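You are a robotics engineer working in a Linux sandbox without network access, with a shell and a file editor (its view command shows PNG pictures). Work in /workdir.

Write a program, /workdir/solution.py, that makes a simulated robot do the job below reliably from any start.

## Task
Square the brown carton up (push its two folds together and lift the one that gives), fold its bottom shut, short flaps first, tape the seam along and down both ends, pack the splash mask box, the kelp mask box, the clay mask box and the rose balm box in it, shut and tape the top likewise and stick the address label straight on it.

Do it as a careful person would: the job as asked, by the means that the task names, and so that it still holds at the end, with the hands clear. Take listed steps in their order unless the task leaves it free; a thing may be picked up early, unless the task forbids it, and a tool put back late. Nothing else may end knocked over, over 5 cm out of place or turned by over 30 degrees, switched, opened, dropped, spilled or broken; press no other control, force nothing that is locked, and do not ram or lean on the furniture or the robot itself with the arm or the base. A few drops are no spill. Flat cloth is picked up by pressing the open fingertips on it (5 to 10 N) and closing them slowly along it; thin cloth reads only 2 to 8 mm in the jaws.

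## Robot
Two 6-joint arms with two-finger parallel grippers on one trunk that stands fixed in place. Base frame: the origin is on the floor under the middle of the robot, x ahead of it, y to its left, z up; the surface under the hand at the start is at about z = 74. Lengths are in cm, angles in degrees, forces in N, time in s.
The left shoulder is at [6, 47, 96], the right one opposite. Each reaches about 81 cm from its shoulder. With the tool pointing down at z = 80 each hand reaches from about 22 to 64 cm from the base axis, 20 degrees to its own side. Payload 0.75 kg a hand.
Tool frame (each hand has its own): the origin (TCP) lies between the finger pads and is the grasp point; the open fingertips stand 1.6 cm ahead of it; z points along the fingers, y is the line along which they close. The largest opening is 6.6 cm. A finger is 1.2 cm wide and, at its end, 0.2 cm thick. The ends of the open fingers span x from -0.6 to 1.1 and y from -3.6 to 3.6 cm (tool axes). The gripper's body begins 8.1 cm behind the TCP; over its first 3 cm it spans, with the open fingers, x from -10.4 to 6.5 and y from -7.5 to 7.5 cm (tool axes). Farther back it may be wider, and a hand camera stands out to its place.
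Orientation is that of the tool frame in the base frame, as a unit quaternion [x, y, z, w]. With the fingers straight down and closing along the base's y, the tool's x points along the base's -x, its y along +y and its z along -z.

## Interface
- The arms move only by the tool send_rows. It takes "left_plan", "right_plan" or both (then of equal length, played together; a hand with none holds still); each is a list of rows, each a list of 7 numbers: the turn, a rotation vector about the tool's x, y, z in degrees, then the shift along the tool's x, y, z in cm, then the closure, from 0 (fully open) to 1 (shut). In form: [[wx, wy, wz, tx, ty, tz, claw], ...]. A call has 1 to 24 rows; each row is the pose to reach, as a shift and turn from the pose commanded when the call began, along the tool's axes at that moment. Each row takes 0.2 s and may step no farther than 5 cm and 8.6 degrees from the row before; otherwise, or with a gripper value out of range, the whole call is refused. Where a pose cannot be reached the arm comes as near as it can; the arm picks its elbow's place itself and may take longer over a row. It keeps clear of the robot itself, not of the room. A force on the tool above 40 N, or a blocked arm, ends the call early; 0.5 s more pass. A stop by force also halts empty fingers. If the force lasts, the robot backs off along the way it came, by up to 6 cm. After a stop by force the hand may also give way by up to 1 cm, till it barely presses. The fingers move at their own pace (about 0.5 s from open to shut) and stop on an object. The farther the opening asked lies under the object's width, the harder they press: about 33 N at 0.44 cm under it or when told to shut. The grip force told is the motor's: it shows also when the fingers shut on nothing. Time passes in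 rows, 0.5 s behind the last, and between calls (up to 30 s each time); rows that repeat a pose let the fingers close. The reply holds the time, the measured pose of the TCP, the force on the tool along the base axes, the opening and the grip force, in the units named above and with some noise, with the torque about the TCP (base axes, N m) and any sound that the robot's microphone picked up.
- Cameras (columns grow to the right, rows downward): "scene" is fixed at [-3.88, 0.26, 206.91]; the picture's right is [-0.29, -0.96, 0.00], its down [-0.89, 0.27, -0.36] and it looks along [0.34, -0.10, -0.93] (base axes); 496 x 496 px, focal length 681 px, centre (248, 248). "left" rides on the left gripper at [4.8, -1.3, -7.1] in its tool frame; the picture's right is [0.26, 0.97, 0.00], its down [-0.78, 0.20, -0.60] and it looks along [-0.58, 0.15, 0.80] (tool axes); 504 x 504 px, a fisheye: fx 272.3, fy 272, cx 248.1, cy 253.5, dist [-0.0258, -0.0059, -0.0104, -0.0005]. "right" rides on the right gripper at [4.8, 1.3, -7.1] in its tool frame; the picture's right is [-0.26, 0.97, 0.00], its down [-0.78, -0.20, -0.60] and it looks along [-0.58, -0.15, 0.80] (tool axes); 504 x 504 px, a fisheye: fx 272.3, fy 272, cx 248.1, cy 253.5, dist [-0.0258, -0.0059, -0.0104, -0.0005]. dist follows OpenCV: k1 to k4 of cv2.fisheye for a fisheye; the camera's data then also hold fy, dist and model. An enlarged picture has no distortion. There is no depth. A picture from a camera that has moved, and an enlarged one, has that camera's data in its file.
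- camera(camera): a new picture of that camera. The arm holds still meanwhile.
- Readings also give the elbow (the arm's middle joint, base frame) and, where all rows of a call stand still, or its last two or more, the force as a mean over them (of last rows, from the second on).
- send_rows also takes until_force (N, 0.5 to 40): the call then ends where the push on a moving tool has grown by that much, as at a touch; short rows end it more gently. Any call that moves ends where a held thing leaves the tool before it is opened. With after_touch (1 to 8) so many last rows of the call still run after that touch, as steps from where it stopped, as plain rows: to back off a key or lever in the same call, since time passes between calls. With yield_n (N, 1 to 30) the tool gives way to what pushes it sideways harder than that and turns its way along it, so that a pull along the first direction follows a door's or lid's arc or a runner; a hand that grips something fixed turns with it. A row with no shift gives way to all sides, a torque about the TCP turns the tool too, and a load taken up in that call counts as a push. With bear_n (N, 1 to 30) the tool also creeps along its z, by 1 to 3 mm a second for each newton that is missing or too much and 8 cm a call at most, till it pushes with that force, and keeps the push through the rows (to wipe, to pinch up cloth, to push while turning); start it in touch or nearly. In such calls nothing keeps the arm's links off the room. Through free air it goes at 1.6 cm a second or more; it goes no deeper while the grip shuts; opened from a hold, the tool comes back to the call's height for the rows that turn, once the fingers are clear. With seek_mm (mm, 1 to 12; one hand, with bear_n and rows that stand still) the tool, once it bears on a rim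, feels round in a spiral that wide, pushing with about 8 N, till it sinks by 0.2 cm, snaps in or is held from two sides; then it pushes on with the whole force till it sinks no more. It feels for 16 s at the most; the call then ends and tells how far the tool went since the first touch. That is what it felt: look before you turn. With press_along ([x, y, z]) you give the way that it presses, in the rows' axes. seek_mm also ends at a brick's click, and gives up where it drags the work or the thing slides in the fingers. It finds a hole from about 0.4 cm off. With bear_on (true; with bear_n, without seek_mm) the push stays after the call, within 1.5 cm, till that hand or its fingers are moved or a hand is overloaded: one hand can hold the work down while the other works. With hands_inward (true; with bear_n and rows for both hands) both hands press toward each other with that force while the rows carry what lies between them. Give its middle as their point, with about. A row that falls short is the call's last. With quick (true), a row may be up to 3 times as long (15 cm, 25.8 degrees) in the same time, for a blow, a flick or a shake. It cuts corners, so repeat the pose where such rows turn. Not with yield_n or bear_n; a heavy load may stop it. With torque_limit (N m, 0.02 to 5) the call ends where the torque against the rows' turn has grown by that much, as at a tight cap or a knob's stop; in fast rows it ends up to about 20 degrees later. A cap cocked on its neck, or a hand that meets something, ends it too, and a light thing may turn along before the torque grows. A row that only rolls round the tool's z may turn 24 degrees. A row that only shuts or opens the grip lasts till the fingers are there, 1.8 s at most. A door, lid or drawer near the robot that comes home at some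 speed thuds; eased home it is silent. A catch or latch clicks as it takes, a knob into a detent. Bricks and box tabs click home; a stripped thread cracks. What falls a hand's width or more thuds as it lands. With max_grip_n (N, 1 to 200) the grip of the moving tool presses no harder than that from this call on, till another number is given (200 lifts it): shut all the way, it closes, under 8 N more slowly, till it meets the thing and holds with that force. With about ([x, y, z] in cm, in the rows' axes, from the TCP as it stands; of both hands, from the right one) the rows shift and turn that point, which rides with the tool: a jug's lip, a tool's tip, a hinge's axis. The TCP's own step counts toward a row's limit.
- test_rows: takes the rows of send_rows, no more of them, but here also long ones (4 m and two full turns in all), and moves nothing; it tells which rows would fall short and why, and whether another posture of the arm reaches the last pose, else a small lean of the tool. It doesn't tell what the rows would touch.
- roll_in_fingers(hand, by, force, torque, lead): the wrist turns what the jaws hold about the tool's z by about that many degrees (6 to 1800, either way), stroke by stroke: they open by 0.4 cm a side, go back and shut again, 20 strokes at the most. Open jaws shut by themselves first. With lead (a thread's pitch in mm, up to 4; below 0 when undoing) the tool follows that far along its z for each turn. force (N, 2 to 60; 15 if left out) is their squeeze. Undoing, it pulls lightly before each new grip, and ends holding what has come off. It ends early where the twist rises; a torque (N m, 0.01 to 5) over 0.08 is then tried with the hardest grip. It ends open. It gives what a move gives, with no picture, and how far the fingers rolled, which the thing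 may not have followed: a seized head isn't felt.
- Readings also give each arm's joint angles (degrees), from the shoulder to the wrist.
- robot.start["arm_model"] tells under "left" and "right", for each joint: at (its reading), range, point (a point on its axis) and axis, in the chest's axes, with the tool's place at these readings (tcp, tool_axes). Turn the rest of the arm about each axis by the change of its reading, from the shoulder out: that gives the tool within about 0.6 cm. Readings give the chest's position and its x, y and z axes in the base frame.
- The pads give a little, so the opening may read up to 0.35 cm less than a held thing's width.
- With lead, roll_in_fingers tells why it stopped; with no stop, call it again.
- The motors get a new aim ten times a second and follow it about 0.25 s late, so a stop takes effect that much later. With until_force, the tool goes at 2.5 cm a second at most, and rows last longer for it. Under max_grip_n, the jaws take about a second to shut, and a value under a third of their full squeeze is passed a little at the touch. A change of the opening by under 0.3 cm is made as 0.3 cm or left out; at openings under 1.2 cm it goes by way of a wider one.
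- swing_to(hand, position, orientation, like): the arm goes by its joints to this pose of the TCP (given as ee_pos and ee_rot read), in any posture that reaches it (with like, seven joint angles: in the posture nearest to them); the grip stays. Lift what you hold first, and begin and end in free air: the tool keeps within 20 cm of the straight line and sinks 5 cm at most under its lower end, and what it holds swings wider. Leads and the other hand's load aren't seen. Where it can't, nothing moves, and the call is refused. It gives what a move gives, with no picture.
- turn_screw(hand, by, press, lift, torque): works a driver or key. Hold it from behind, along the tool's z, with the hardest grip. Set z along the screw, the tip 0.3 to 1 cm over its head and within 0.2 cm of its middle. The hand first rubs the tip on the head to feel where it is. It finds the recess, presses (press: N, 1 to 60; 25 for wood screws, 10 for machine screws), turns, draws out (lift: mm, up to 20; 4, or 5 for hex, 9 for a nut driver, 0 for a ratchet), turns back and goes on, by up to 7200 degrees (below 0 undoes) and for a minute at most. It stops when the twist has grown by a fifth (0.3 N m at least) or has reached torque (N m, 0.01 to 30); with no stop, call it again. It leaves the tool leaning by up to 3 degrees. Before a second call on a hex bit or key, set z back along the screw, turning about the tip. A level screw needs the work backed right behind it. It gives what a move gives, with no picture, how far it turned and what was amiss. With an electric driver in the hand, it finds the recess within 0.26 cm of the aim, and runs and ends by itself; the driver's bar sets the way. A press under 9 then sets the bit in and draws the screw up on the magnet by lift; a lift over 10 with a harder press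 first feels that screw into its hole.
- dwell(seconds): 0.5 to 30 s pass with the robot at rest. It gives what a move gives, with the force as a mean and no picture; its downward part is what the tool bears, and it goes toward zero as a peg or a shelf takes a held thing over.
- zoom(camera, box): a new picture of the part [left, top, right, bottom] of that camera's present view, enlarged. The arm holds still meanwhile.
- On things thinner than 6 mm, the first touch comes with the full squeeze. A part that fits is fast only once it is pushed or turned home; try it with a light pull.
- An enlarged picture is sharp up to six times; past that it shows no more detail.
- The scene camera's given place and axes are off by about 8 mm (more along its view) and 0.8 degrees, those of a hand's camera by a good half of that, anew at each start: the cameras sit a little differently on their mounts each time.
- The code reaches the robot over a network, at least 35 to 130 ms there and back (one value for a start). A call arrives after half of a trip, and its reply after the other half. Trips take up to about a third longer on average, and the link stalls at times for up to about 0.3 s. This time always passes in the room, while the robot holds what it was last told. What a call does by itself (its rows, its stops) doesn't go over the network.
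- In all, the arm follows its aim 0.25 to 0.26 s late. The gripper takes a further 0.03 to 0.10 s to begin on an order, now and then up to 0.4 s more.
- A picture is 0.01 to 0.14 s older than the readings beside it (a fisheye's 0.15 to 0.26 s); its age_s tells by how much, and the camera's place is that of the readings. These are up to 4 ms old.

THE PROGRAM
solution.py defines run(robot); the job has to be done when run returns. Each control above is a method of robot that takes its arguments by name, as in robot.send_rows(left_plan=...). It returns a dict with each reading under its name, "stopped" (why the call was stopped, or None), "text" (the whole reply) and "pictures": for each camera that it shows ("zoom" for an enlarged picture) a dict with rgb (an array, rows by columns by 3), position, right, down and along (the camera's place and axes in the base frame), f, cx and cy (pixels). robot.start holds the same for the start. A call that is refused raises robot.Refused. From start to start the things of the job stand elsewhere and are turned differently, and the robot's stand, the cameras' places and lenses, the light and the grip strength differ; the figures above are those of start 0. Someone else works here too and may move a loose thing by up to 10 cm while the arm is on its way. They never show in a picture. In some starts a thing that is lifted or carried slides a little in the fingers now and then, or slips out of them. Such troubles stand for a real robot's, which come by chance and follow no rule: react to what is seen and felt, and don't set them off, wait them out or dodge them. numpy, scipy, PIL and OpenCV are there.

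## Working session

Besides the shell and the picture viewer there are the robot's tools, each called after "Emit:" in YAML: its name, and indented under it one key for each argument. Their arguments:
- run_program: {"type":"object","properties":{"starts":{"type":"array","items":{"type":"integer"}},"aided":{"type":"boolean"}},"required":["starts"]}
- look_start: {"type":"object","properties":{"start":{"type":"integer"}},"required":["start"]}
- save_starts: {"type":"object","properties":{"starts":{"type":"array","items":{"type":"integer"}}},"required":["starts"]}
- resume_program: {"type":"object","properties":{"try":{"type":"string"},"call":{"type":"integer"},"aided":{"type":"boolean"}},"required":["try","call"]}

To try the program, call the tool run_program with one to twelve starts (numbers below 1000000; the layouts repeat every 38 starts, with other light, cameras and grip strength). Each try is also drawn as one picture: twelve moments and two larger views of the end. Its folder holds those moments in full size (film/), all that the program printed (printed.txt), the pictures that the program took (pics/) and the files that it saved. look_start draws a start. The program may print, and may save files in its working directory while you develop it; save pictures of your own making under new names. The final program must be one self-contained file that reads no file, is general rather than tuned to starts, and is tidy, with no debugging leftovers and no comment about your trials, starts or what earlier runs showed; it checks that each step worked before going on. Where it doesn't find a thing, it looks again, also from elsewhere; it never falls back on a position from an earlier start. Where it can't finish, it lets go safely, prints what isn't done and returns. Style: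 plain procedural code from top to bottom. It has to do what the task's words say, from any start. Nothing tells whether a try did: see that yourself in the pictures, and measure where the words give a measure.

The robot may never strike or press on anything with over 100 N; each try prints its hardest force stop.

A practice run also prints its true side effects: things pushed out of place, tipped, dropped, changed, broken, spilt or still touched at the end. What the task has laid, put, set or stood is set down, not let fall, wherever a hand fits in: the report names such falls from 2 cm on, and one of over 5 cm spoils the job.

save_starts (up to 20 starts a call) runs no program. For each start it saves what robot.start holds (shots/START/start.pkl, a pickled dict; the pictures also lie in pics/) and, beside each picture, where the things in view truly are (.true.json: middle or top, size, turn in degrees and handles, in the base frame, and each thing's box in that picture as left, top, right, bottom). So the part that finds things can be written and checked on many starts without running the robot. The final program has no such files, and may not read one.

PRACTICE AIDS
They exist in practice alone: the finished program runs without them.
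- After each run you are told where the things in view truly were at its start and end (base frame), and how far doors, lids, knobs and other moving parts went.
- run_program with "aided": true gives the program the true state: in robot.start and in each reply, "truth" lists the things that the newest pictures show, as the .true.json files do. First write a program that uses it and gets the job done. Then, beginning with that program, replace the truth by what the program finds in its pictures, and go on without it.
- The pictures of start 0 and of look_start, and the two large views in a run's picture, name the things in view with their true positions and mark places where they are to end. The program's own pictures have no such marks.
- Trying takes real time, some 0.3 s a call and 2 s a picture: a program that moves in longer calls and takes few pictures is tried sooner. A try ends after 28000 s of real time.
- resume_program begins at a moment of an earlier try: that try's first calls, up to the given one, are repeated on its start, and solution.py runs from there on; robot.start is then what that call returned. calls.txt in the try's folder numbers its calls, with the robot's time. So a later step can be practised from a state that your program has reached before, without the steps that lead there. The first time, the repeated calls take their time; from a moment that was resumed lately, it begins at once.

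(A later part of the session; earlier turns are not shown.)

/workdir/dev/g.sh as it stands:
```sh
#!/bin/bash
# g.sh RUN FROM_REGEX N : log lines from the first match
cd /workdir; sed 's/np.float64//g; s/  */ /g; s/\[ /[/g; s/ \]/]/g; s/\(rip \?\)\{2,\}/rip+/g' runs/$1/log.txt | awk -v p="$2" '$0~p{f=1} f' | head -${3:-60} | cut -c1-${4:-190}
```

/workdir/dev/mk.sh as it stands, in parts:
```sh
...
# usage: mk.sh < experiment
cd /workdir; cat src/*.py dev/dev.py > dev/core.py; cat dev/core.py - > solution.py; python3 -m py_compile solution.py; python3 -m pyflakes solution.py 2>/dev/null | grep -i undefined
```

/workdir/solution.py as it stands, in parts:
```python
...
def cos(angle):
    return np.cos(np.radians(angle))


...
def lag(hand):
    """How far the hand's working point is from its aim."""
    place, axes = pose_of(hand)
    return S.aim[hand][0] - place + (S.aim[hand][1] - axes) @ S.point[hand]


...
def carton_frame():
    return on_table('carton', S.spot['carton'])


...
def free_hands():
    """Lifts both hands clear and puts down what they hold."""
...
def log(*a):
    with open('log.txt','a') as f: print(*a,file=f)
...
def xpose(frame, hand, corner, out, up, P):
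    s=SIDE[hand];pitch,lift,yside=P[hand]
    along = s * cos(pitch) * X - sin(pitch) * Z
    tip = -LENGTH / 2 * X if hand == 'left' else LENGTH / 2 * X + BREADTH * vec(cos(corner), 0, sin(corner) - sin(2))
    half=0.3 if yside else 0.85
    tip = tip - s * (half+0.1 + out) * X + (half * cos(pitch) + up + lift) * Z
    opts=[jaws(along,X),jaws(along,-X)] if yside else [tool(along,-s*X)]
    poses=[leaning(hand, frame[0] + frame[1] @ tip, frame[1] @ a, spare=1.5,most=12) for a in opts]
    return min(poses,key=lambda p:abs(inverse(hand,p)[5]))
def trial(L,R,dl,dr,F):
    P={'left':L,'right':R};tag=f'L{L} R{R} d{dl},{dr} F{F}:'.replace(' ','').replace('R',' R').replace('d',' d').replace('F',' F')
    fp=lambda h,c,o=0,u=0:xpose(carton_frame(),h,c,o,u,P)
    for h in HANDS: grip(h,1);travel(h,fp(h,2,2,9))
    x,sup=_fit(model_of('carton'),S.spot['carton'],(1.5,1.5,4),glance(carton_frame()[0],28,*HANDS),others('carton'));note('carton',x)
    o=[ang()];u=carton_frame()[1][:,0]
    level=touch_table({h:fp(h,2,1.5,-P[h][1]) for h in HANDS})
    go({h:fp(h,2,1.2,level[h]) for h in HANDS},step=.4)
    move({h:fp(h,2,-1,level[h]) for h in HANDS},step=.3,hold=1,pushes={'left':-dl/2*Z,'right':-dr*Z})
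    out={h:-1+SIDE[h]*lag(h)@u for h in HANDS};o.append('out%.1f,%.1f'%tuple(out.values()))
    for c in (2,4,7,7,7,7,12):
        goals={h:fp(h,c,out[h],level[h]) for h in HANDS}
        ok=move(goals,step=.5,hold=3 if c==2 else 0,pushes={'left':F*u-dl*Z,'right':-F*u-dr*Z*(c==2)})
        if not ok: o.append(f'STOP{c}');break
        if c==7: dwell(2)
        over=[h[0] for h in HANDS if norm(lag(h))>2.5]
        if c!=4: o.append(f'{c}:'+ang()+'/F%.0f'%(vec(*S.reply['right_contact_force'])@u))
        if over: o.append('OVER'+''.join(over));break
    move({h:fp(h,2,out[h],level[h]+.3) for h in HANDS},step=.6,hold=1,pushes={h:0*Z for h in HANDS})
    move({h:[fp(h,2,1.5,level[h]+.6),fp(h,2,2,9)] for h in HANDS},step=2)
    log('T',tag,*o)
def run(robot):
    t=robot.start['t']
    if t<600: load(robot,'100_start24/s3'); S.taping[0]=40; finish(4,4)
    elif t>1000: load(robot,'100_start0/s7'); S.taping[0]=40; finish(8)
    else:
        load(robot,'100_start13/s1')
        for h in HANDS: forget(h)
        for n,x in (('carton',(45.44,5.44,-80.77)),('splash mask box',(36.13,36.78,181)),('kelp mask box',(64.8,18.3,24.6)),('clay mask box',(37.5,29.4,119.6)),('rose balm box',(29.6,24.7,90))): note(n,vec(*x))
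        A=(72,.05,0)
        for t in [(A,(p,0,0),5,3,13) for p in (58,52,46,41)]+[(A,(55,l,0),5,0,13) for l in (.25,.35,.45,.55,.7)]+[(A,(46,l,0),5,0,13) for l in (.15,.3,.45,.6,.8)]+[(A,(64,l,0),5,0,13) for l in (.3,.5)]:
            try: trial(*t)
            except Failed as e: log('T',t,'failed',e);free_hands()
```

```bash
cd /workdir; cat runs/108_start13/log.txt | cut -c1-150; cat src/i_tape.py
```

```text
T L(72,0.05,0) R(58,0,0) d5,3 F13: o2/t0 out0.3,0.6 2:o2/t0/F7 7:o2/t2/F8 7:o2/t2/F9 7:o2/t2/F8 7:o2/t2/F8 12:o2/t4/F9
T L(72,0.05,0) R(52,0,0) d5,3 F13: o2/t0 out0.2,0.6 2:o2/t0/F9 7:o2/t2/F8 7:o2/t2/F8 7:o2/t2/F9 7:o2/t2/F9 12:o2/t4/F9
T L(72,0.05,0) R(46,0,0) d5,3 F13: o2/t0 out-0.1,0.8 2:o2/t0/F8 7:o2/t2/F8 7:o2/t2/F8 7:o2/t2/F8 7:o2/t2/F8 12:o2/t4/F8
T L(72,0.05,0) R(41,0,0) d5,3 F13: o2/t0 out0.2,0.8 2:o2/t0/F6 7:o2/t2/F9 7:o2/t2/F8 7:o2/t2/F8 7:o2/t2/F7 12:o2/t4/F9
T L(72,0.05,0) R(55,0.25,0) d5,0 F13: o2/t0 out-0.1,-0.9 2:o2/t2/F2 OVERr
T L(72,0.05,0) R(55,0.35,0) d5,0 F13: o2/t0 out0.0,-0.8 2:o2/t0/F15 OVERr
T L(72,0.05,0) R(55,0.45,0) d5,0 F13: o2/t0 out0.2,-0.9 2:o2/t0/F13 7:o8/t0/F12 7:o8/t0/F12 7:o8/t0/F13 7:o8/t0/F13 12:o12/t0/F12
T L(72,0.05,0) R(55,0.55,0) d5,0 F13: o2/t0 out0.5,-0.8 2:o2/t0/F10 7:o2/t0/F-1 OVERr
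T L(72,0.05,0) R(55,0.7,0) d5,0 F13: o2/t0 out-0.1,-0.6 2:o2/t0/F12 OVERr
T L(72,0.05,0) R(46,0.15,0) d5,0 F13: o2/t0 out0.1,-0.5 2:o2/t0/F11 7:o3/t2/F11 7:o3/t2/F11 7:o3/t2/F11 7:o3/t2/F10 12:o3/t4/F11
T L(72,0.05,0) R(46,0.3,0) d5,0 F13: o2/t0 out-0.5,-0.6 2:o2/t0/F12 7:o2/t1/F0 OVERr
T L(72,0.05,0) R(46,0.45,0) d5,0 F13: o2/t0 out0.1,-0.8 2:o2/t0/F9 7:o2/t1/F0 OVERr
T L(72,0.05,0) R(46,0.6,0) d5,0 F13: o2/t0 out-0.0,-0.8 2:o2/t0/F9 OVERr
T L(72,0.05,0) R(46,0.8,0) d5,0 F13: o2/t0 out-0.3,-0.8 2:o2/t0/F10 OVERr
T L(72,0.05,0) R(64,0.3,0) d5,0 F13: o2/t0 out-0.0,-0.8 2:o2/t0/F12 7:o6/t0/F12 7:o7/t0/F14 7:o7/t0/F12 7:o7/t0/F12 12:o8/t1/F12
T L(72,0.05,0) R(64,0.5,0) d5,0 F13: o2/t0 out-0.3,-0.6 2:o2/t0/F14 7:o7/t0/F12 7:o8/t0/F13 7:o8/t0/F12 7:o8/t0/F13 12:o12/t0/F12


# ---------------------------------------------------------------- the tape gun

HANDLE, HANDLE_SIZE, GUN_WEIGHT = vec(-8.6, -2.7, -0.7), 2.2, 4
WALL_WAY, TOP_WAY = END + ROLLER_RADIUS - 0.2, TOP + ROLLER_RADIUS - 0.2  # where the roller's axle goes


def gun_grip(x):
    """The right hand's pose on the handle of the gun that lies at x, as slanted as the wrist allows."""
    for slant, skew in product(range(30, -1, -3), (0, 3, -3, 6, -6)):
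        pose = attach(on_table('gun', x), (HANDLE, about_z(skew) @ about_y(-slant) @ tool(-Z, X)))
        if leeway('right', [shifted(pose, 16 * Z), pose]) > 0.5:
            return pose
    raise Failed('the tape gun is out of reach')


def held_gun(change=np.zeros(6)):
    """The gun's pose in the right hand, turned about the handle and shifted by that change."""
    place, axes = attach(pose_of('right'), invert(S.hold['right']))
    turned = axes @ turn(change[:3])
    return place + axes @ (HANDLE + change[3:]) - turned @ HANDLE, turned


def hold_gun(frame):
    S.hold['right'], S.carrying['right'] = attach(invert(frame), pose_of('right')), 'gun'
    place, axes = invert(S.hold['right'])
    S.load['right'], S.point['right'] = placed(GUN, place, axes), place + axes @ ROLLER


def take_gun():
    """Lifts the gun by its handle; its head then droops. False if it had moved or was missed."""
    park('left')
    grip('right', 0)
    if not approach('gun', 'right', shifted(gun_grip(S.spot['gun']), 3 * Z)):
        return False
    pose = gun_grip(S.spot['gun'])
    travel('right', shifted(pose, 6 * Z))
    settle('right')
    go({'right': pose}, step=1.5)
    grip('right', 1)
    status('right', 'gripped') #dev
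    if not holds('right', HANDLE_SIZE):
        grip('right', 0)
        shift('right', 10 * Z)
        return False
    hold_gun(on_table('gun', S.spot['gun']))
    S.home = S.home if S.home is not None else S.spot['gun']
    del S.parts['gun']
    move({'right': shifted(pose, 16 * Z)}, step=2, pushes={'right': GUN_WEIGHT * Z})
    hold_gun(held_gun(vec(0, 44 - np.degrees(np.arccos(-pose[1][2, 2])), 0, 0, 0, 0)))
    return True


def fetch_gun():
    if 'right' not in S.carrying and not any(take_gun() for _ in range(3)):
        raise Failed('the fingers miss the tape gun')


def see_gun():
    """Measures how the gun sits in the hand."""
    views = glance(held_gun()[0], 22, *HANDS)
    x, support = max((fit(lambda x: placed(GUN, *held_gun(x)), (0, droop, 0, 0, 0, 0), (3, 4, 3, 0.4, 0.1, 0.3),
                          views, others()) for droop in range(-15, 16, 5)), key=lambda result: result[1])
    log('  gun fit', x, '%.2f' % support) #dev
    if support < 0.3:
        raise Failed('the tape gun does not sit in the hand as it should')
    hold_gun(held_gun(x))


def return_gun():
    """Lays the gun back where it was, head first."""
    park('left')
    pose = gun_grip(S.home)
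    travel('right', shifted(pose, 14 * Z))
    go({'right': shifted(pose, 8 * Z)})
    move({'right': pose}, step=1.2, hold=1, pushes={'right': 0 * Z})
    let_go('right')
    shift('right', 10 * Z, step=2.5)
    note('gun', S.home)
    S.home = None
    confirm('gun', glance(on_table('gun', S.spot['gun'])[0], 22, 'right'))


def gun_frame(frame, spot, lean):
    """The gun's pose with its roller at a spot of the carton; it leans forward by `lean`."""
    axes = frame[1] @ about_y(-lean) @ np.column_stack([-Z, X, -Y])
    return frame[0] + frame[1] @ spot - axes @ ROLLER, axes


def holding_pose(frame, height=0.0):
    """The left hand's open fingertips on both long flaps."""
    return by_tip(frame[0] + frame[1] @ vec(-6.5, 0, TOP + 0.5 + height), frame[1] @ tool(0.6 * X - Z, -X))


def steadying_pose(frame, height=0.0):
    """The left hand's shut fingertips on the far long flap, beside the tape."""
    return by_tip(frame[0] + frame[1] @ vec(-3, 5.6, TOP + 0.5 + height), frame[1] @ tool(vec(0.4, -1.05, -1), Y))


def hold_flaps(frame):
    go({'left': holding_pose(frame, 5.5)})
    work({'left': [holding_pose(frame, height) for height in (4.5, 3.5, 2.5, 1.5, 0.7, 0)]}, 16)
    move({'left': holding_pose(frame)}, hold=2, pushes={'left': -16 * Z})
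    status('left', 'holding'); tell() #dev
    if lag('left')[2] < -0.9:
        raise Failed('the long flaps do not shut')


def roll(frame, *steps):
    """Takes the roller through points of the seam's plane, each with the gun's lean, a push along the
    carton and one down. Returns how often the tape was heard to run off the roll."""
    before = S.heard.count('rip')
    for x, z, lean, along, down in steps:
        S.side = np.clip(S.side + 2 * lag('right') @ frame[1][:, 1], -3, 3)
        if not move({'right': attach(gun_frame(frame, vec(x, 0, z), lean), S.hold['right'])}, step=0.8, angle=4,
                    pushes={'right': frame[1] @ vec(along, S.side, GUN_WEIGHT - down)}) or norm(lag('right')) > 3.5:
            raise Failed('the tape gun caught on something')
    h = S.heard; where('%.1f %.1f %d r%d' % (x, z, lean, h.count('rip') - before)); S.heard = h #dev
    return S.heard.count('rip') - before


def roll_on_wall(frame, end, heights, lean):
    """Presses the roller on the far (1) or near (-1) wall and rolls it through these heights, harder
    if no tape runs off. Returns where along the carton it went: the gun gives in the grip."""
    x = end * WALL_WAY
    for push in -end * vec(4, 5.5, 7):
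        roll(frame, (x + 0.7 * end, heights[0], lean, 0, 0), *[(x, heights[0], lean, push, 0)] * 2)
        pressed = x - end * np.clip(end * lag('right') @ frame[1][:, 0], 0, 1.2)
        if roll(frame, *((pressed, z, lean, push, 0) for z in heights[:-1])):
            roll(frame, (pressed, heights[-1], lean, push, 0))
            return pressed
        roll(frame, (x + end, heights[-2], lean, 0, 0))
    raise Failed('the tape does not stick to the end of the carton')


def lay_tape(frame):
    """One strip up the far end, along the seam and down the near end, where it is cut."""
    S.side, S.heard = 0, ''
    roll(frame, (WALL_WAY + 4, 0.7, -5, 0, 0))
    settle('right')
    x = roll_on_wall(frame, 1, (0.7, 2.2, 4, 5.5), -5)
    roll(frame, (x, 6.5, -5, -3, 0), (12.4, 8.5, -5, 0, 0), (10, 8.5, -5, 0, 0), (10, TOP_WAY, -5, 0, 8))
    first = roll(frame, *((x, TOP_WAY, -5, -2, 8) for x in (8, 5, 2, -2)))
    ease('left')
    shift('left', 5 * Z - 3 * frame[1][:, 0])
    grip('left', 1)
    move({'left': [steadying_pose(frame, 8), steadying_pose(frame, 1.5)]})
    move({'left': steadying_pose(frame)}, step=0.5, hold=2, pushes={'left': -14 * Z})
    second = roll(frame, (-4.5, TOP_WAY, 0, -1, 8), (-7, TOP_WAY, 10, -1, 7), (-9, TOP_WAY, 25, -1, 6),
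                  (-10.5, TOP_WAY, 40, -1, 6), (-11.3, TOP_WAY, 44, -2, 3))
    roll(frame, (-13, 6.8, 54, -1, 0))
    for x in (-13.5, -14.2, -14.9, -15.6):
        roll(frame, (x, 4.6, 68, -1, 0))
        if lag('right')[2] > -0.6:
            break
    x = roll_on_wall(frame, -1, (4.6, 3.2, 1.8, 1), 68)
    whole = min(first, second) >= 2 and 'snap' not in S.heard
    roll(frame, *((x, 1, lean, 2.5, 0) for lean in (50, 36, 24)),
         (-WALL_WAY - 3, 1, 24, 0, 0), (-WALL_WAY - 7, 3, 24, 0, 0), (-WALL_WAY - 7, 12, 24, 0, 0))
    ease('left')
    shift('left', 8 * Z)
    log('heard', first, second, S.heard) #dev
    if not whole:
        raise Failed('the tape broke on its way')


STRIP = block((-10, 10), (-2.4, 2.4), (TOP - 0.02, TOP))


def tape_seam():
    """Holds the long flaps shut, tapes them, puts the gun back and looks at the strip."""
    if S.stance not in S.taped:
        slide_carton(S.taping)
        fetch_gun()
        frame = carton_frame()
        travel('right', attach(gun_frame(frame, vec(END + 8, 0, TOP + 4), -10), S.hold['right']))
        grip('left', 0)
        travel('left', holding_pose(frame, 8))
        hold_flaps(frame)
        note_carton(S.spot['carton'], S.stance, S.corner, SHUT)
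        see_gun()
        lay_tape(frame)
        S.taped.add(S.stance)
    if S.home is not None:
        fetch_gun()
        return_gun()
    note_carton(S.spot['carton'], S.stance, S.corner, SHUT)
    views = see_carton()
    x, support = max((fit(lambda x: [(STRIP, *attach(carton_frame(), (x[0] * Y, about_z(x[1]))))], (side, 0), (0.5, 2), views)
                      for side in (0, 1, -1)), key=lambda result: result[1])
    log('strip', x, '%.2f' % support) #dev
    if support < 0.3 or abs(x[0]) > 1.6:
        S.taped.remove(S.stance)
        raise Failed('the tape does not lie along the seam')
```

```bash
cd /workdir; python3 - <<'E'
s=open('solution.py').read()
s=s.replace("(half * cos(pitch) + up + lift) * Z\n    opts","(half * abs(cos(pitch)) + up + lift) * Z\n    opts")
s=s.replace("o.append('OVER'+''.join(over));break","o.append('OVER'+''.join(over)+str((carton_frame()[1].T@lag('right')).round(1)));break")
i=s.index("        A=(72,.05,0)")
s=s[:i]+'''        A=(72,.05,0)
        for t in [(A,(p,l,y),5,0,F) for p,l,y,F in ((82,.3,0,13),(90,.3,0,13),(97,.3,0,13),(97,.6,0,13),(97,.3,0,10),(104,.3,0,13),(80,.3,1,13),(88,.3,1,13),(88,.6,1,13),(88,.3,1,10),(96,.3,1,13),(75,.7,0,13),(75,.55,0,13),(55,.55,0,13))]:
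            try: trial(*t)
            except Failed as e: log('T',t,'failed',e);free_hands()
'''
open('solution.py','w').write(s)
E
```

```text
(no output)
```

Emit:
resume_program:
  try: "102_start13"
  call: 426
  aided: true

```text
start 13: the program ran to its end; ended at 1121 s after 450 calls; force stops 8, the hardest at 45 N; side effects: none; picture: runs/109_start13/film.png
truly, at the start (base frame, cm): brown carton middle [40.9, -7.4, 74.2], turned -69.0 degrees; splash mask box middle [46.3, 12.3, 76.3], turned 5.0 degrees; brown carton inside top [36.3, -9.2, 81.8], turned -69.0 degrees; kelp mask box middle [62.3, 18.1, 75.8], turned -155.0 degrees; clay mask box middle [45.4, 27.3, 76.3], turned 112.0 degrees; rose balm box middle [35.5, 22.3, 75.6], turned -65.0 degrees; address label middle [57.1, 31.0, 81.5], turned -79.0 degrees; brown carton left bottom flap middle [31.2, -7.4, 74.8], turned to 0.0 degrees (shut 90.0, open 0.0); brown carton front bottom flap middle [32.1, -10.9, 74.2], turned to 0.0 degrees (shut 90.0, open 0.0); brown carton left wall middle [39.6, -4.2, 74.8], turned to 2.0 degrees (shut 90.0, open 0.0); brown carton back bottom flap middle [37.6, -24.8, 75.1], turned to 0.0 degrees (shut 90.0, open 0.0); brown carton back wall middle [46.3, -21.4, 75.1], turned to 178.0 degrees (shut 90.0, open 0.0); brown carton left top flap middle [48.0, -0.9, 74.8], turned to 0.0 degrees (shut 90.0, open 0.0); brown carton front top flap middle [49.6, -4.0, 74.2], turned to 0.0 degrees (shut 90.0, open 0.0); brown carton back top flap middle [55.1, -18.0, 75.1], turned to 0.0 degrees (shut 90.0, open 0.0); label feeder middle [59.7, 31.5, 77.7], turned -79.0 degrees
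truly, at the end (base frame, cm): brown carton middle [39.1, 12.9, 74.2], turned -71.0 degrees; splash mask box middle [35.4, 38.8, 76.3], turned -171.0 degrees; brown carton inside top [34.5, 11.3, 81.8], turned -71.0 degrees; kelp mask box middle [64.4, 18.2, 75.8], turned -156.0 degrees; clay mask box middle [35.8, 33.6, 76.3], turned -171.0 degrees; rose balm box middle [28.2, 26.9, 75.6], turned -78.0 degrees; address label middle [57.1, 31.0, 81.5], turned -79.0 degrees; brown carton right wall middle [45.3, -4.5, 74.4], turned to 2.0 degrees (shut 90.0, open 0.0); brown carton left wall middle [38.0, 16.2, 74.8], turned to 2.0 degrees (shut 90.0, open 0.0); brown carton left top flap middle [46.4, 19.2, 74.8], turned to 0.2 degrees (shut 90.0, open 0.0); brown carton right bottom flap middle [36.8, -7.5, 74.4], turned to 0.1 degrees (shut 90.0, open 0.0); brown carton back wall middle [44.1, -1.2, 75.1], turned to 178.0 degrees (shut 90.0, open 0.0); brown carton right top flap middle [53.8, -1.5, 74.4], turned to 0.0 degrees (shut 90.0, open 0.0); brown carton left bottom flap middle [29.5, 13.3, 74.8], turned to 0.1 degrees (shut 90.0, open 0.0); brown carton back bottom flap middle [35.3, -4.3, 75.1], turned to 0.3 degrees (shut 90.0, open 0.0); brown carton front top flap middle [48.0, 16.0, 74.2], turned to 0.1 degrees (shut 90.0, open 0.0)
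truly, parts that move: brown carton left bottom flap turns from 90 (shut) to 0 (open) degrees: 0 at the start, 0 to 0.2 on the way, 0.1 at the end; brown carton front bottom flap turns from 90 (shut) to 0 (open) degrees: 0 at the start, 0 to 0.2 on the way, 0.2 at the end; brown carton left wall turns from 90 (shut) to 0 (open) degrees: 2 at the start, 2 to 9 on the way, 2 at the end; brown carton back bottom flap turns from 90 (shut) to 0 (open) degrees: 0 at the start, 0 to 0.3 on the way, 0.3 at the end; brown carton back wall turns from 90 (shut) to 0 (open) degrees: 178 at the start, 171 to 178 on the way, 178 at the end; brown carton left top flap turns from 90 (shut) to 0 (open) degrees: 0 at the start, 0 to 0.3 on the way, 0.2 at the end; brown carton front top flap turns from 90 (shut) to 0 (open) degrees: 0 at the start, 0 to 0.2 on the way, 0.1 at the end; brown carton back top flap turns from 90 (shut) to 0 (open) degrees: 0 at the start, 0 to 0.5 on the way, 0.4 at the end
```

```bash
cd /workdir; cat runs/109_start13/log.txt | cut -c1-150; dev/g.sh 106_start0 "gun fit" 40 130 | tail -32
```

```text
T L(72,0.05,0) R(82,0.3,0) d5,0 F13: o2/t0 out0.2,-0.8 2:o2/t0/F13 7:o5/t0/F12 7:o5/t0/F12 7:o6/t0/F11 7:o6/t0/F11 12:o8/t1/F12
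T L(72,0.05,0) R(90,0.3,0) d5,0 F13: o2/t0 out0.2,-0.6 2:o2/t1/F13 7:o2/t0/F11 7:o2/t1/F13 7:o2/t1/F12 7:o2/t1/F11 12:o2/t2/F14
T L(72,0.05,0) R(97,0.3,0) d5,0 F13: o2/t0 out0.0,-0.5 2:o2/t0/F12 7:o2/t2/F13 7:o2/t2/F13 7:o2/t2/F13 7:o2/t2/F12 12:o2/t4/F14
T L(72,0.05,0) R(97,0.6,0) d5,0 F13: o2/t0 out-0.0,-0.6 2:o2/t0/F13 7:o2/t1/F13 7:o2/t1/F14 7:o2/t2/F13 7:o2/t2/F13 12:o2/t3/F13
T L(72,0.05,0) R(97,0.3,0) d5,0 F10: o2/t0 out1.0,-0.6 2:o2/t0/F6 7:o2/t2/F8 7:o2/t2/F8 7:o2/t2/F8 7:o2/t2/F8 12:o2/t4/F8
T L(72,0.05,0) R(104,0.3,0) d5,0 F13: o2/t0 out-0.0,-0.3 2:o2/t0/F10 7:o2/t1/F11 7:o2/t1/F10 7:o2/t2/F11 7:o2/t2/F11 12:o2/t3/F13
T L(72,0.05,0) R(80,0.3,1) d5,0 F13: o2/t0 out0.4,-0.9 2:o2/t0/F15 7:o2/t2/F14 7:o2/t2/F12 7:o2/t2/F13 7:o2/t2/F12 12:o2/t4/F13
  ! 949.5 {'stopped': 'stopped in row 9 (left hand): the force on the tool passed its limit at 42 N (the readings are from after the stop); the comman
  ! 951.4 {'stopped': 'stopped in row 7 (left hand): the force on the tool passed its limit at 45 N (the readings are from after the stop); the comman
T L(72,0.05,0) R(88,0.3,1) d5,0 F13: o2/t0 out-1.0,-1.0 STOP2
  ! 969.7 {'stopped': 'stopped in row 8 (left hand): the force on the tool passed its limit at 42 N (the readings are from after the stop); the comman
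  ! 971.8 {'stopped': 'stopped in row 8 (left hand): the force on the tool passed its limit at 40 N (the readings are from after the stop); the comman
T L(72,0.05,0) R(88,0.6,1) d5,0 F13: o2/t0 out-1.0,-1.0 STOP2
T L(72,0.05,0) R(88,0.3,1) d5,0 F10: o2/t0 out0.6,-0.3 2:o2/t0/F5 7:o2/t1/F6 7:o2/t2/F8 7:o2/t2/F7 7:o2/t2/F7 12:o2/t3/F8
  ! 1030.8 {'stopped': 'stopped in row 8 (left hand): the force on the tool passed its limit at 43 N (the readings are from after the stop); the comma
  ! 1033.3 {'stopped': 'stopped in row 8 (left hand): the force on the tool passed its limit at 41 N (the readings are from after the stop); the comma
T L(72,0.05,0) R(96,0.3,1) d5,0 F13: o2/t0 out-1.0,-1.0 STOP2
  ! 1055.1 {'stopped': 'stopped in row 9 (left hand): the force on the tool passed its limit at 41 N (the readings are from after the stop); the comma
  ! 1057.0 {'stopped': 'stopped in row 7 (left hand): the force on the tool passed its limit at 40 N (the readings are from after the stop); the comma
T L(72,0.05,0) R(75,0.7,0) d5,0 F13: o2/t0 out-1.0,-1.0 STOP2
T L(72,0.05,0) R(75,0.55,0) d5,0 F13: o2/t0 out0.5,-0.8 2:o2/t0/F11 7:o6/t0/F10 7:o6/t0/F11 7:o6/t0/F11 7:o6/t1/F10 12:o9/t1/F11
T L(72,0.05,0) R(55,0.55,0) d5,0 F13: o2/t0 out-0.2,-0.8 2:o2/t0/F12 OVERr[ 4.7  2.  -0.6]
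 gun fit [-0.24 4.71 -0.52 0.29 0.08 0.36] 0.68
16.4 0.7 -5 r0 [16.3 -0.5 -0.5] L-5 ax [-2. 2.] mine [16.3 -0.6 -0.5] F [3. 4. -4.] w 2.18 
12.4 0.7 -5 r1 [12.6 0.1 0.8] L-3 ax [-3. 0.] mine [12.2 -0. 0.8] F [5. 2. -5.] w 2.18 rip
12.2 4.0 -5 r2 [12.4 0. 4.] L-3 ax [-1. 0.] mine [11.9 -0. 4.] F [5. 0. -6.] w 2.18 iprip+
12.2 5.5 -5 r1 [11.8 0.4 6.1] L-3 ax [-0. -1.] mine [11. 0.4 6.2] F [3. 0. -4.] w 2.21 iprip+
10.0 6.8 -5 r0 [10.4 -0.3 6.6] L-3 ax [-3. 1.] mine [10.2 -0.4 6.7] F [3. 2. 3.] w 2.18 iprip+
-2.0 6.8 -5 r4 [-2.4 -0. 6.6] L-4 ax [-3. 1.] mine [-2.8 -0.2 6.6] F [2. 3. 1.] w 2.18 iprip+
-11.3 6.8 44 r4 [-12. -0.1 6.2] L46 ax [0. -0.] mine [-11.8 0. 6.2] F [1. -2. -4.] w 2.18 iprip+
-13.0 6.8 54 r0 [-12.6 0.4 7.3] L59 ax [0. -1.] mine [-12.4 0.5 7.3] F [3. -4. -3.] w 2.18 iprip+
-13.5 4.6 68 r0 [-13.2 0.3 4.9] L72 ax [1. -0.] mine [-12.9 0.5 5.] F [3. -3. -3.] w 2.18 iprip+
-12.4 4.6 68 r1 [-12.6 -0.2 4.1] L71 ax [-0. -0.] mine [-12. 0.3 4.8] F [-10. 4. -5.] w 2.21 iprip+
-12.0 1.8 68 r2 [-12.6 -0.7 1.3] L70 ax [-1. 0.] mine [-11.7 0. 2.2] F [-8. -0. -1.] w 2.21 iprip+
-12.0 1.0 68 r0 [-12.6 -0.6 0.4] L70 ax [-1. 0.] mine [-11.6 -0.1 1.5] F [-6. -1. -2.] w 2.24 iprip+
 ! 1614.1 {'heard': 'snap'}
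-19.4 12.0 24 r0 [-20. -0.2 11.3] L24 ax [-0. -0.] mine [-18.8 -0.3 11.3] F [1. -2. -6.] w 2.24 pripsnap
heard 4 4 rip+snap
confirm 1652.3 gun True [46.07 -50.41 12.27] d [0.15 0.2 0.21] 0.70
see 1668.8 [40.14 -10.06 -34.84] corner 89.3 [90. 90. 90. 90.] 0.48
 true 1668.8 C[35.7, -16.4, 79.7]y145t90 ftf=90 ktf=90 kw=90 ltf=90 lw=90 rtf=92 rw=90
strip [-0.01 0.08] 0.59
== 9 stick the label on 1671.0 cpu 4
skew 0 2.0
confirm 1680.7 feeder True [56.39 14.26 -104.] d [-0.03 0. -0.18] 0.61
see 1751.7 [39.56 -9.12 -34.45] corner 89.3 [90. 90. 90. 90.] 0.49
 true 1751.7 C[35.1, -15.5, 79.7]y145t90 ftf=90 ktf=90 kw=90 ltf=90 lw=90 rtf=92 rw=90
label [-0.22 0.11 -0.13] 0.74
```

```bash
cd /workdir; cat src/l_plan.py src/e_boxes.py
```

```text
# ---------------------------------------------------------------- planning the room

def needs(ways, cartons):
    """The room that is left, by the arms' limits and the things that must stay, when the hands go
    these ways, each with its opening, and the carton takes up these parts; and the space that it takes."""
    room = min([6] + [leeway(hand, way) for hand, _, way in ways])
    space = cartons + [part for _, opening, way in ways for pose in way for part in hand_parts(pose, opening)]
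    if room > 0 and space:
        room = min(room, gap_between(space, others('carton', *(set(BOXES) - set(S.stuck)))), off_platform(cloud(space)) + 0.5)
    return room, space


def stood(x, stance, upper=OPEN):
    return placed(carton_shape(stance, 90, upper), *standing(x, stance))


def turning_needs(x):
    steps = overturning_way(x)
    steps = [apart(steps[0], 3), *steps[::2], apart(steps[-1], 3)]
    rolling = [part for roll in (30, 60, 120, 150) for part in placed(
        carton_parts(90, SHUT, OPEN), vec(*x[:2], S.table + 24), about_z(x[2]) @ about_y(-roll))]
    return needs([(hand, 6.6, [poses[hand] for poses in steps]) for hand in HANDS], stood(x, 'upright') + rolling)


def squaring_needs(x):
    frame = standing(x, 'on its side')
    ways = [('left', 0, [fold_pose(frame, 'left', *step) for step in ((2, 2, 9), (2, 2), (86,), (86, 12, 18))]),
            ('right', 0, [fold_pose(frame, 'right', *step) for step in ((2, 2, 9), (2, 2), (45,), (90,), (134,))])]
    cartons = placed(lying(2), *frame)
    if hardest_squeeze(frame) < 15.5:
        return -1, []
    if needs(ways, cartons)[0] > 0:
        way, frames = standing_way(frame, 90, standing(S.taping - SPIN, 'on its flaps'))
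        ways.append(('left', 4.6, way))
        cartons += [part for pose in frames[::2] for part in placed(carton_parts(90, OPEN, OPEN), *pose)]
    return needs(ways, cartons)


def dragging_needs(start, end):
    """The flat carton is first slid and then turned."""
    legs = [(a, b) for a, b in zip((start, vec(*end[:2], start[2])), (vec(*end[:2], start[2]), end)) if norm(b - a) > 1]
    return needs([(hand, 6.6, way) for leg in legs for hand, way in dragging_ways(*leg).items()],
                 [part for leg in legs for x in on_the_way(*leg)[1:] for part in model_of('carton')(x)])


def squaring_spot():
    """The nearest spot to drag the flat carton to, from which the hands can square it and stand it up."""
    here = S.spot['carton']
    spots = [vec(x, y, here[2] + turned) for x in np.arange(S.near + 8, 56, 2.0) for y in np.arange(-20, 8, 2.0)
             for turned in (0, 12, -12, 24, -24, 36, -36)]
    spots.sort(key=lambda x: norm(x[:2] - here[:2]) + abs(x[2] - here[2]))
    for least, x in product((1.1, 0.6), spots):
        if squaring_needs(x)[0] > least and dragging_needs(here, x)[0] > least - 0.6:
            return x
    raise Failed('there is no place to square the carton up')


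def plan():
    """Chooses where the carton is taped, turned over and packed; the space for all that is kept free."""
    S.taping = vec(max(40, S.near + 10.5), -10.5, -34)
    spots = [vec(x, y, yaw) for x in np.arange(max(38, S.near + 7), 45, 1.5) for y in range(-12, -1, 2)
             for yaw in (0, 5, -5)]
    S.turning = max(spots, key=lambda x: min(2.5, turning_needs(x)[0]) - 0.02 * norm(x - vec(41, -6, 0)))
    spots = [vec(max(37, S.near + 8.5), y, -27) for y in range(-2, -11, -1)]
    S.packing = max(spots, key=lambda x: min(2, needs([], stood(x, 'upright') + stood(x - SPIN, 'upright'))[0]))
    S.open_carton = stood(S.packing, 'upright', (-42, 0, -42, 0))
    stops = [S.taping - SPIN, S.taping + SPIN, S.turning, S.packing - SPIN, S.packing, S.taping]
    S.later = turning_needs(S.turning)[1] + hand_parts(gun_grip(S.spot['gun']), 6.6) \
        + [part for leg in zip(stops, stops[1:]) for x in on_the_way(*leg) for part in stood(x, 'upright')[:4]] \
        + [part for along, lean in ((WALL_WAY + 4, -5), (-WALL_WAY, 48), (-WALL_WAY - 5, 24))
           for part in placed(GUN, *gun_frame(standing(S.taping, 'upright'), vec(along, 0, -1), lean))]
    choices = []
    for S.row in (1, -1):
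        S.packings = {name: packings(standing(S.packing, 'upright'), S.open_carton, name, 2) for name in BOXES}
        hands = [len({option[0] for option in options}) for options in S.packings.values()]
        choices.append((min(hands), sum(hands) + sum(packable(name, S.spot[name]) for name in BOXES), S.row, S.packings))
    S.row, S.packings = max(choices, key=lambda choice: choice[:3])[2:]
    log('plan F', S.turning, '%.1f' % turning_needs(S.turning)[0], 'P', S.packing, 'row', S.row, [''.join(sorted({o[0][0] for o in v})) for v in S.packings.values()]) #dev


def make_room(needed, later):
    """Moves the boxes out of the space that is needed now. Where it can be done they go to spots
    that aren't needed later either and from which they can be packed. Returns those left in the way."""
    handed = []
    for _ in range(16):
        loose = [name for name in BOXES if name not in S.packed]
        in_way = [name for name in loose if gap_between(S.parts[name], needed) < 0.5]
        astray = in_way + [name for name in loose if name not in in_way
                           and (gap_between(S.parts[name], later) < 0.5 or not packable(name, S.spot[name]))]
        if any(shift_box(name, needed + later, packable) for name in astray) \
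                or any(drag_box(name) for name in astray if not grips_at(name, S.spot[name])):
            continue
        handed.append(next((name for name in astray + loose * bool(in_way) if name not in handed and hand_over(name)), None))
        if handed[-1]:
            shift_box(handed[-1], needed + later, lambda name, x: x[1] < -20 and packable(name, x))
        elif not any(shift_box(name, keep_out) for keep_out in (needed + later, needed) for name in in_way):
            break
    return [name for name in in_way if gap_between(S.parts[name], needed) < 0.25]


# ---------------------------------------------------------------- the job

def square_carton():
    """Drags the flat carton to where both hands reach it, clears the space round it and squares it up."""
    for _ in range(10):
        here = S.spot['carton']
        if abs(S.corner - 90) < 10:
            return
        room, space = squaring_needs(here)
        log('squaring room %.1f' % room) #dev
        if room > 0.25 or S.corner > 8:
            S.stuck = make_room(space, S.later)
            if not S.stuck:
                lift_fold()
        else:
            x = squaring_spot()
            log('squaring spot', here, x) #dev
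            S.stuck = make_room(dragging_needs(here, x)[1], squaring_needs(x)[1] + S.later)
            if not S.stuck:
                drag_carton(vec(*x[:2], here[2]) if norm(x[:2] - here[:2]) > 3 else x)
    raise Failed('the carton does not stay square')


def shut_bottom():
    if S.stance == 'on its side':
        stand_carton(S.taping - SPIN)
    if make_room(S.later, []):
        raise Failed('there is no room to work')
    fold_flaps(S.taping)


def free_hands():
    """Lifts both hands clear and puts down what they hold."""
    dwell(1)
    for hand in HANDS:
        forget(hand)
        if hand not in S.carrying and width(hand) < 1:
            grip(hand, 0.75)
        shift(hand, 8 * Z, step=2)
    for hand, name in list(S.carrying.items()):
        park(OTHER[hand])
        if name == 'gun':
            return_gun()
        else:
            set_down(name, hand, S.spot[name])
    park(*HANDS)


STEPS = [('find the things', survey), ('plan the room', plan), ('square the carton up', square_carton),
         ('fold its bottom shut', shut_bottom), ('tape the bottom', tape_seam), ('turn the carton over', turn_over),
         ('pack the boxes', pack_boxes), ('fold the top shut', lambda: fold_flaps(S.packing)),
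         ('tape the top', tape_seam), ('stick the label on', stick_label)]


def attempt(step):
    """Does a step, and after a mishap frees the hands, looks at the carton and tries again."""
    for tries in range(3):
        try:
            if tries and hasattr(S, 'taping'):
                see_carton(flaps=() if S.stance == 'on its side' else range(4))
            step()
            return True
        except (Failed, S.robot.Refused) as trouble:
            print(f'Trouble: {trouble}.')
            log('TROUBLE', trouble, S.reply['t']) #dev
        try:
            free_hands()
        except (Failed, S.robot.Refused) as trouble:
            print(f'Trouble in freeing the hands: {trouble}.')
            log('TROUBLE freeing', trouble, S.reply['t']) #dev
    return False


def run(robot):
    begin(robot)
    return finish(0) #dev
def finish(first, last=99): #dev
    for k, (text, step) in enumerate(STEPS):
        if not first <= k <= last: continue #dev
        log('==', k, text, S.reply['t'], 'cpu %d' % time.process_time()) #dev
        if not attempt(step):
            print('Not done: ' + ', '.join(text for text, _ in STEPS[k:]) + '.')
            return
        save(f's{k}') #dev
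    park(*HANDS)
    print('The carton is packed, taped and labelled.')


# ---------------------------------------------------------------- moving the boxes

def workable(hand, pose, around, opening=6.4):
    """Whether the hand can come down to this pose."""
    return slack(hand, pose) > 0.8 and leeway(hand, [shifted(pose, 7 * Z), pose]) > 0.8 \
        and all(clearance(hand_parts(shifted(pose, up * Z), opening), around) > 0.2 for up in (0, 7, 3.5))


def holds(hand, size):
    return abs(width(hand) - size + 0.15) < 0.6


def box_grips(name, tilts=(0, 15, 30, 42)):
    """Ways to hold a box, each a hand and its pose in the box's frame, the handiest first."""
    length, breadth, height = size_of(name)
    return [(hand, by_tip((height / 2 - dip) * Z, about_z(yaw) @ about_y(tilt) @ tool(-Z, X)))
            for dip in (2.2, 1.5) for tilt in sorted({*tilts, *(-vec(*tilts))}, key=abs)
            for yaw in range(0, 360, 90 if length == breadth else 180) for hand in HANDS]


def picking_pose(name, x, hand, hold, around):
    """The hand's pose on a box that stands at x, rolled if need be: the box then follows the jaws."""
    tip, (_, breadth, height) = hold[0] + hold[1] @ TIP, size_of(name)
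    dip, pivot = height / 2 - tip[2], np.cross(Z, hold[1][:, 1])
    for roll in (0, 8, -8, 16, -16, 24, -24):
        if breadth + dip * abs(sin(roll)) < 6.15 and dip - breadth / 2 * abs(sin(roll)) > 0.7:
            own = by_tip(tip - dip * sin(roll) / 2 * hold[1][:, 1], turn(roll * pivot) @ hold[1])
            pose = attach(on_table(name, x), own)
            if workable(hand, pose, around):
                return pose
    return None


def approach(name, hand, pose):
    """Brings the hand near a pose on a thing and measures the thing from there. Returns the pose,
    corrected, or None if the thing has been moved."""
    seen = on_table(name, S.spot[name])
    travel(hand, shifted(pose, 7 * Z))
    if confirm(name, glance(seen[0], 20, hand)) and norm(S.spot[name][:2] - seen[0][:2]) < 1.5:
        return attach(on_table(name, S.spot[name]), attach(invert(seen), pose))
    return None


def pick(name, hand, hold):
    """Takes a box up. False if it had moved or was missed."""
    park(OTHER[hand])
    grip(hand, 0)
    pose = approach(name, hand, picking_pose(name, S.spot[name], hand, hold, others(name)))
    if not pose:
        return False
    go({hand: shifted(pose, 4 * tool(pose[1][:, 1], Z)[:, 0])})
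    if move({hand: pose}, step=1.2) and lag(hand)[2] > -0.9:
        settle(hand)
        grip(hand, 1)
        if holds(hand, size_of(name)[1]):
            S.hold[hand], S.load[hand], S.carrying[hand] = hold, placed(S.shape[name][0], *invert(hold)), name
            del S.parts[name]
            shift(hand, 7 * Z, step=2.5)
            return True
    status(hand, 'missed') #dev
    grip(hand, 0)
    shift(hand, 7 * Z)
    return False


def let_go(hand, claw=0):
    S.load[hand], S.point[hand] = [], TIP
    S.carrying.pop(hand, None)
    grip(hand, claw)


def carry(name, hand, pose):
    """Takes the held box to a pose of the hand. False if it slipped out; it is then looked for."""
    try:
        if holds(hand, size_of(name)[1]):
            travel(hand, pose)
    except Failed:
        dwell(1)
        if holds(hand, size_of(name)[1]):
            raise
    if holds(hand, size_of(name)[1]):
        return True
    status(hand, 'LOST') #dev
    note(name, vec(*tip_of(hand)[:2], S.spot[name][2]))
    del S.parts[name]
    let_go(hand)
    seek(name, [box_shape(size) for size in set(permutations(BOXES[name])) if size[0] >= size[1] and size[2] < 6])
    return False


def set_down(name, hand, x):
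    """Stands the held box on the table at x, y and yaw."""
    pose = attach(on_table(name, x), S.hold[hand])
    if carry(name, hand, shifted(pose, 7 * Z)):
        go({hand: shifted(pose, 2.5 * Z)})
        move({hand: shifted(pose, -0.2 * Z)}, step=0.8)
        let_go(hand)
        shift(hand, 7 * Z)
        note(name, x)
        confirm(name, glance(pose[0], 18, hand))


def free_spots(name, keep_out):
    """Where a box could stand, the best first: roomy, near a hand and near where it is."""
    grid = np.stack(np.meshgrid(np.arange(S.near - 10, 76, 0.5), np.arange(S.span[0] - 10, S.span[1] + 10, 0.5),
                                S.table + vec(0.5, size_of(name)[2], LABEL_ON_FEEDER[2]), indexing='ij'), -1)
    spots = np.array(list(product(np.arange(S.near + 2, 64, 1.5), np.arange(*S.span, 1.5), range(0, 360, 30))))
    base = np.array(corners(*(np.linspace(-size / 2, size / 2, 2 + int(size / 2)) for size in size_of(name)[:2]), [0]))
    points = np.einsum('nij,pj->npi', turn(spots[:, 2:] * Z), base)[..., :2] + spots[:, None, :2]
    cell = np.round((points - grid[0, 0, 0, :2]) * 2).astype(int)
    free, roomy = (gaps(grid[:, :, :levels], [part for part in parts if cloud([part])[:, 2].min() < S.table + 8])
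                   .min(2)[cell[..., 0], cell[..., 1]].min(1) for parts, levels in ((keep_out, 2), (others(name), 3)))
    far = np.min([np.linalg.norm(spots[:, :2] - shoulder(hand)[:2], axis=1) for hand in HANDS], axis=0)
    cost = np.maximum(far - 52, 0) - 3 * np.minimum(roomy, 4.5) - np.minimum(free, 4) \
        + 0.2 * np.linalg.norm(spots[:, :2] - S.spot[name][:2], axis=1)
    keep = (free > 1.2) & (roomy > 1.2) & (points[..., 0].min(1) > S.near - 0.5) & (points[..., 1].max(1) < S.span[1])
    return spots[keep][np.argsort(cost[keep])]


def grips_at(name, x):
    around = others(name)
    return [way for way in box_grips(name) if picking_pose(name, x, *way, around)]


def shift_box(name, keep_out, suits=None):
    """Tries to move a box to a free spot that suits. False if there is none that it can be taken to."""
    around, ways = others(name), grips_at(name, S.spot[name])
    for x in free_spots(name, keep_out)[:1500] if ways else ():
        way = next((way for way in ways if workable(way[0], attach(on_table(name, x), way[1]), around)), None)
        if way and (not suits or suits(name, x)):
            log('shift', name, way[0], S.spot[name], x, 'lasting' if suits else '') #dev
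            if pick(name, *way):
                set_down(name, way[0], x)
            return True
    return False


def hand_over(name):
    """Tries to move a box that only the left hand reaches to where the right one can take it."""
    return {way[0] for way in grips_at(name, S.spot[name])} == {'left'} \
        and shift_box(name, [], lambda name, x: x[1] < 12 and sum(way[0] == 'right' for way in grips_at(name, x)) > 2)


def dragging_pose(name, hand, x):
    """The shut fingertips on top of a box, from the shoulder's side."""
    top = on_table(name, x)[0] + (size_of(name)[2] / 2 + 0.2) * Z
    return leaning(hand, top, jaws(heading(yaw_of(top - shoulder(hand))) * sin(30) - cos(30) * Z, Z), 1.5)


def drag_box(name):
    """Tries to draw a box that can't be picked up to where it can be. False if there is no way."""
    start, around = S.spot[name], others(name)
    for distance, yaw, hand in product((5, 8, 11, 15), (180, 160, 200, 140, 220, 120, 240, 95, 265), HANDS):
        spots = [start + distance * share * heading(yaw) for share in np.linspace(0, 1, 5)]
        if all(workable(hand, dragging_pose(name, hand, x), around, 0) for x in spots[::2]) \
                and gap_between([model_of(name)(x)[0] for x in spots[1:]], around) > 0.8 \
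                and all(grips_at(name, x) for x in spots[3:]):
            log('drag', name, hand, start, spots[-1]) #dev
            park(OTHER[hand])
            grip(hand, 0)
            pose = approach(name, hand, dragging_pose(name, hand, start))
            if pose:
                grip(hand, 1)
                go({hand: shifted(pose, 1.2 * Z)})
                move({hand: pose}, step=0.5, hold=2, pushes={hand: -3 * Z})
                move({hand: dragging_pose(name, hand, spots[-1])}, step=1, hold=1)
                ease(hand)
                shift(hand, 7 * Z)
                note(name, spots[-1])
                grip(hand, 0)
                confirm(name, glance(on_table(name, spots[-1])[0], 18, hand))
            return True
    return False
```

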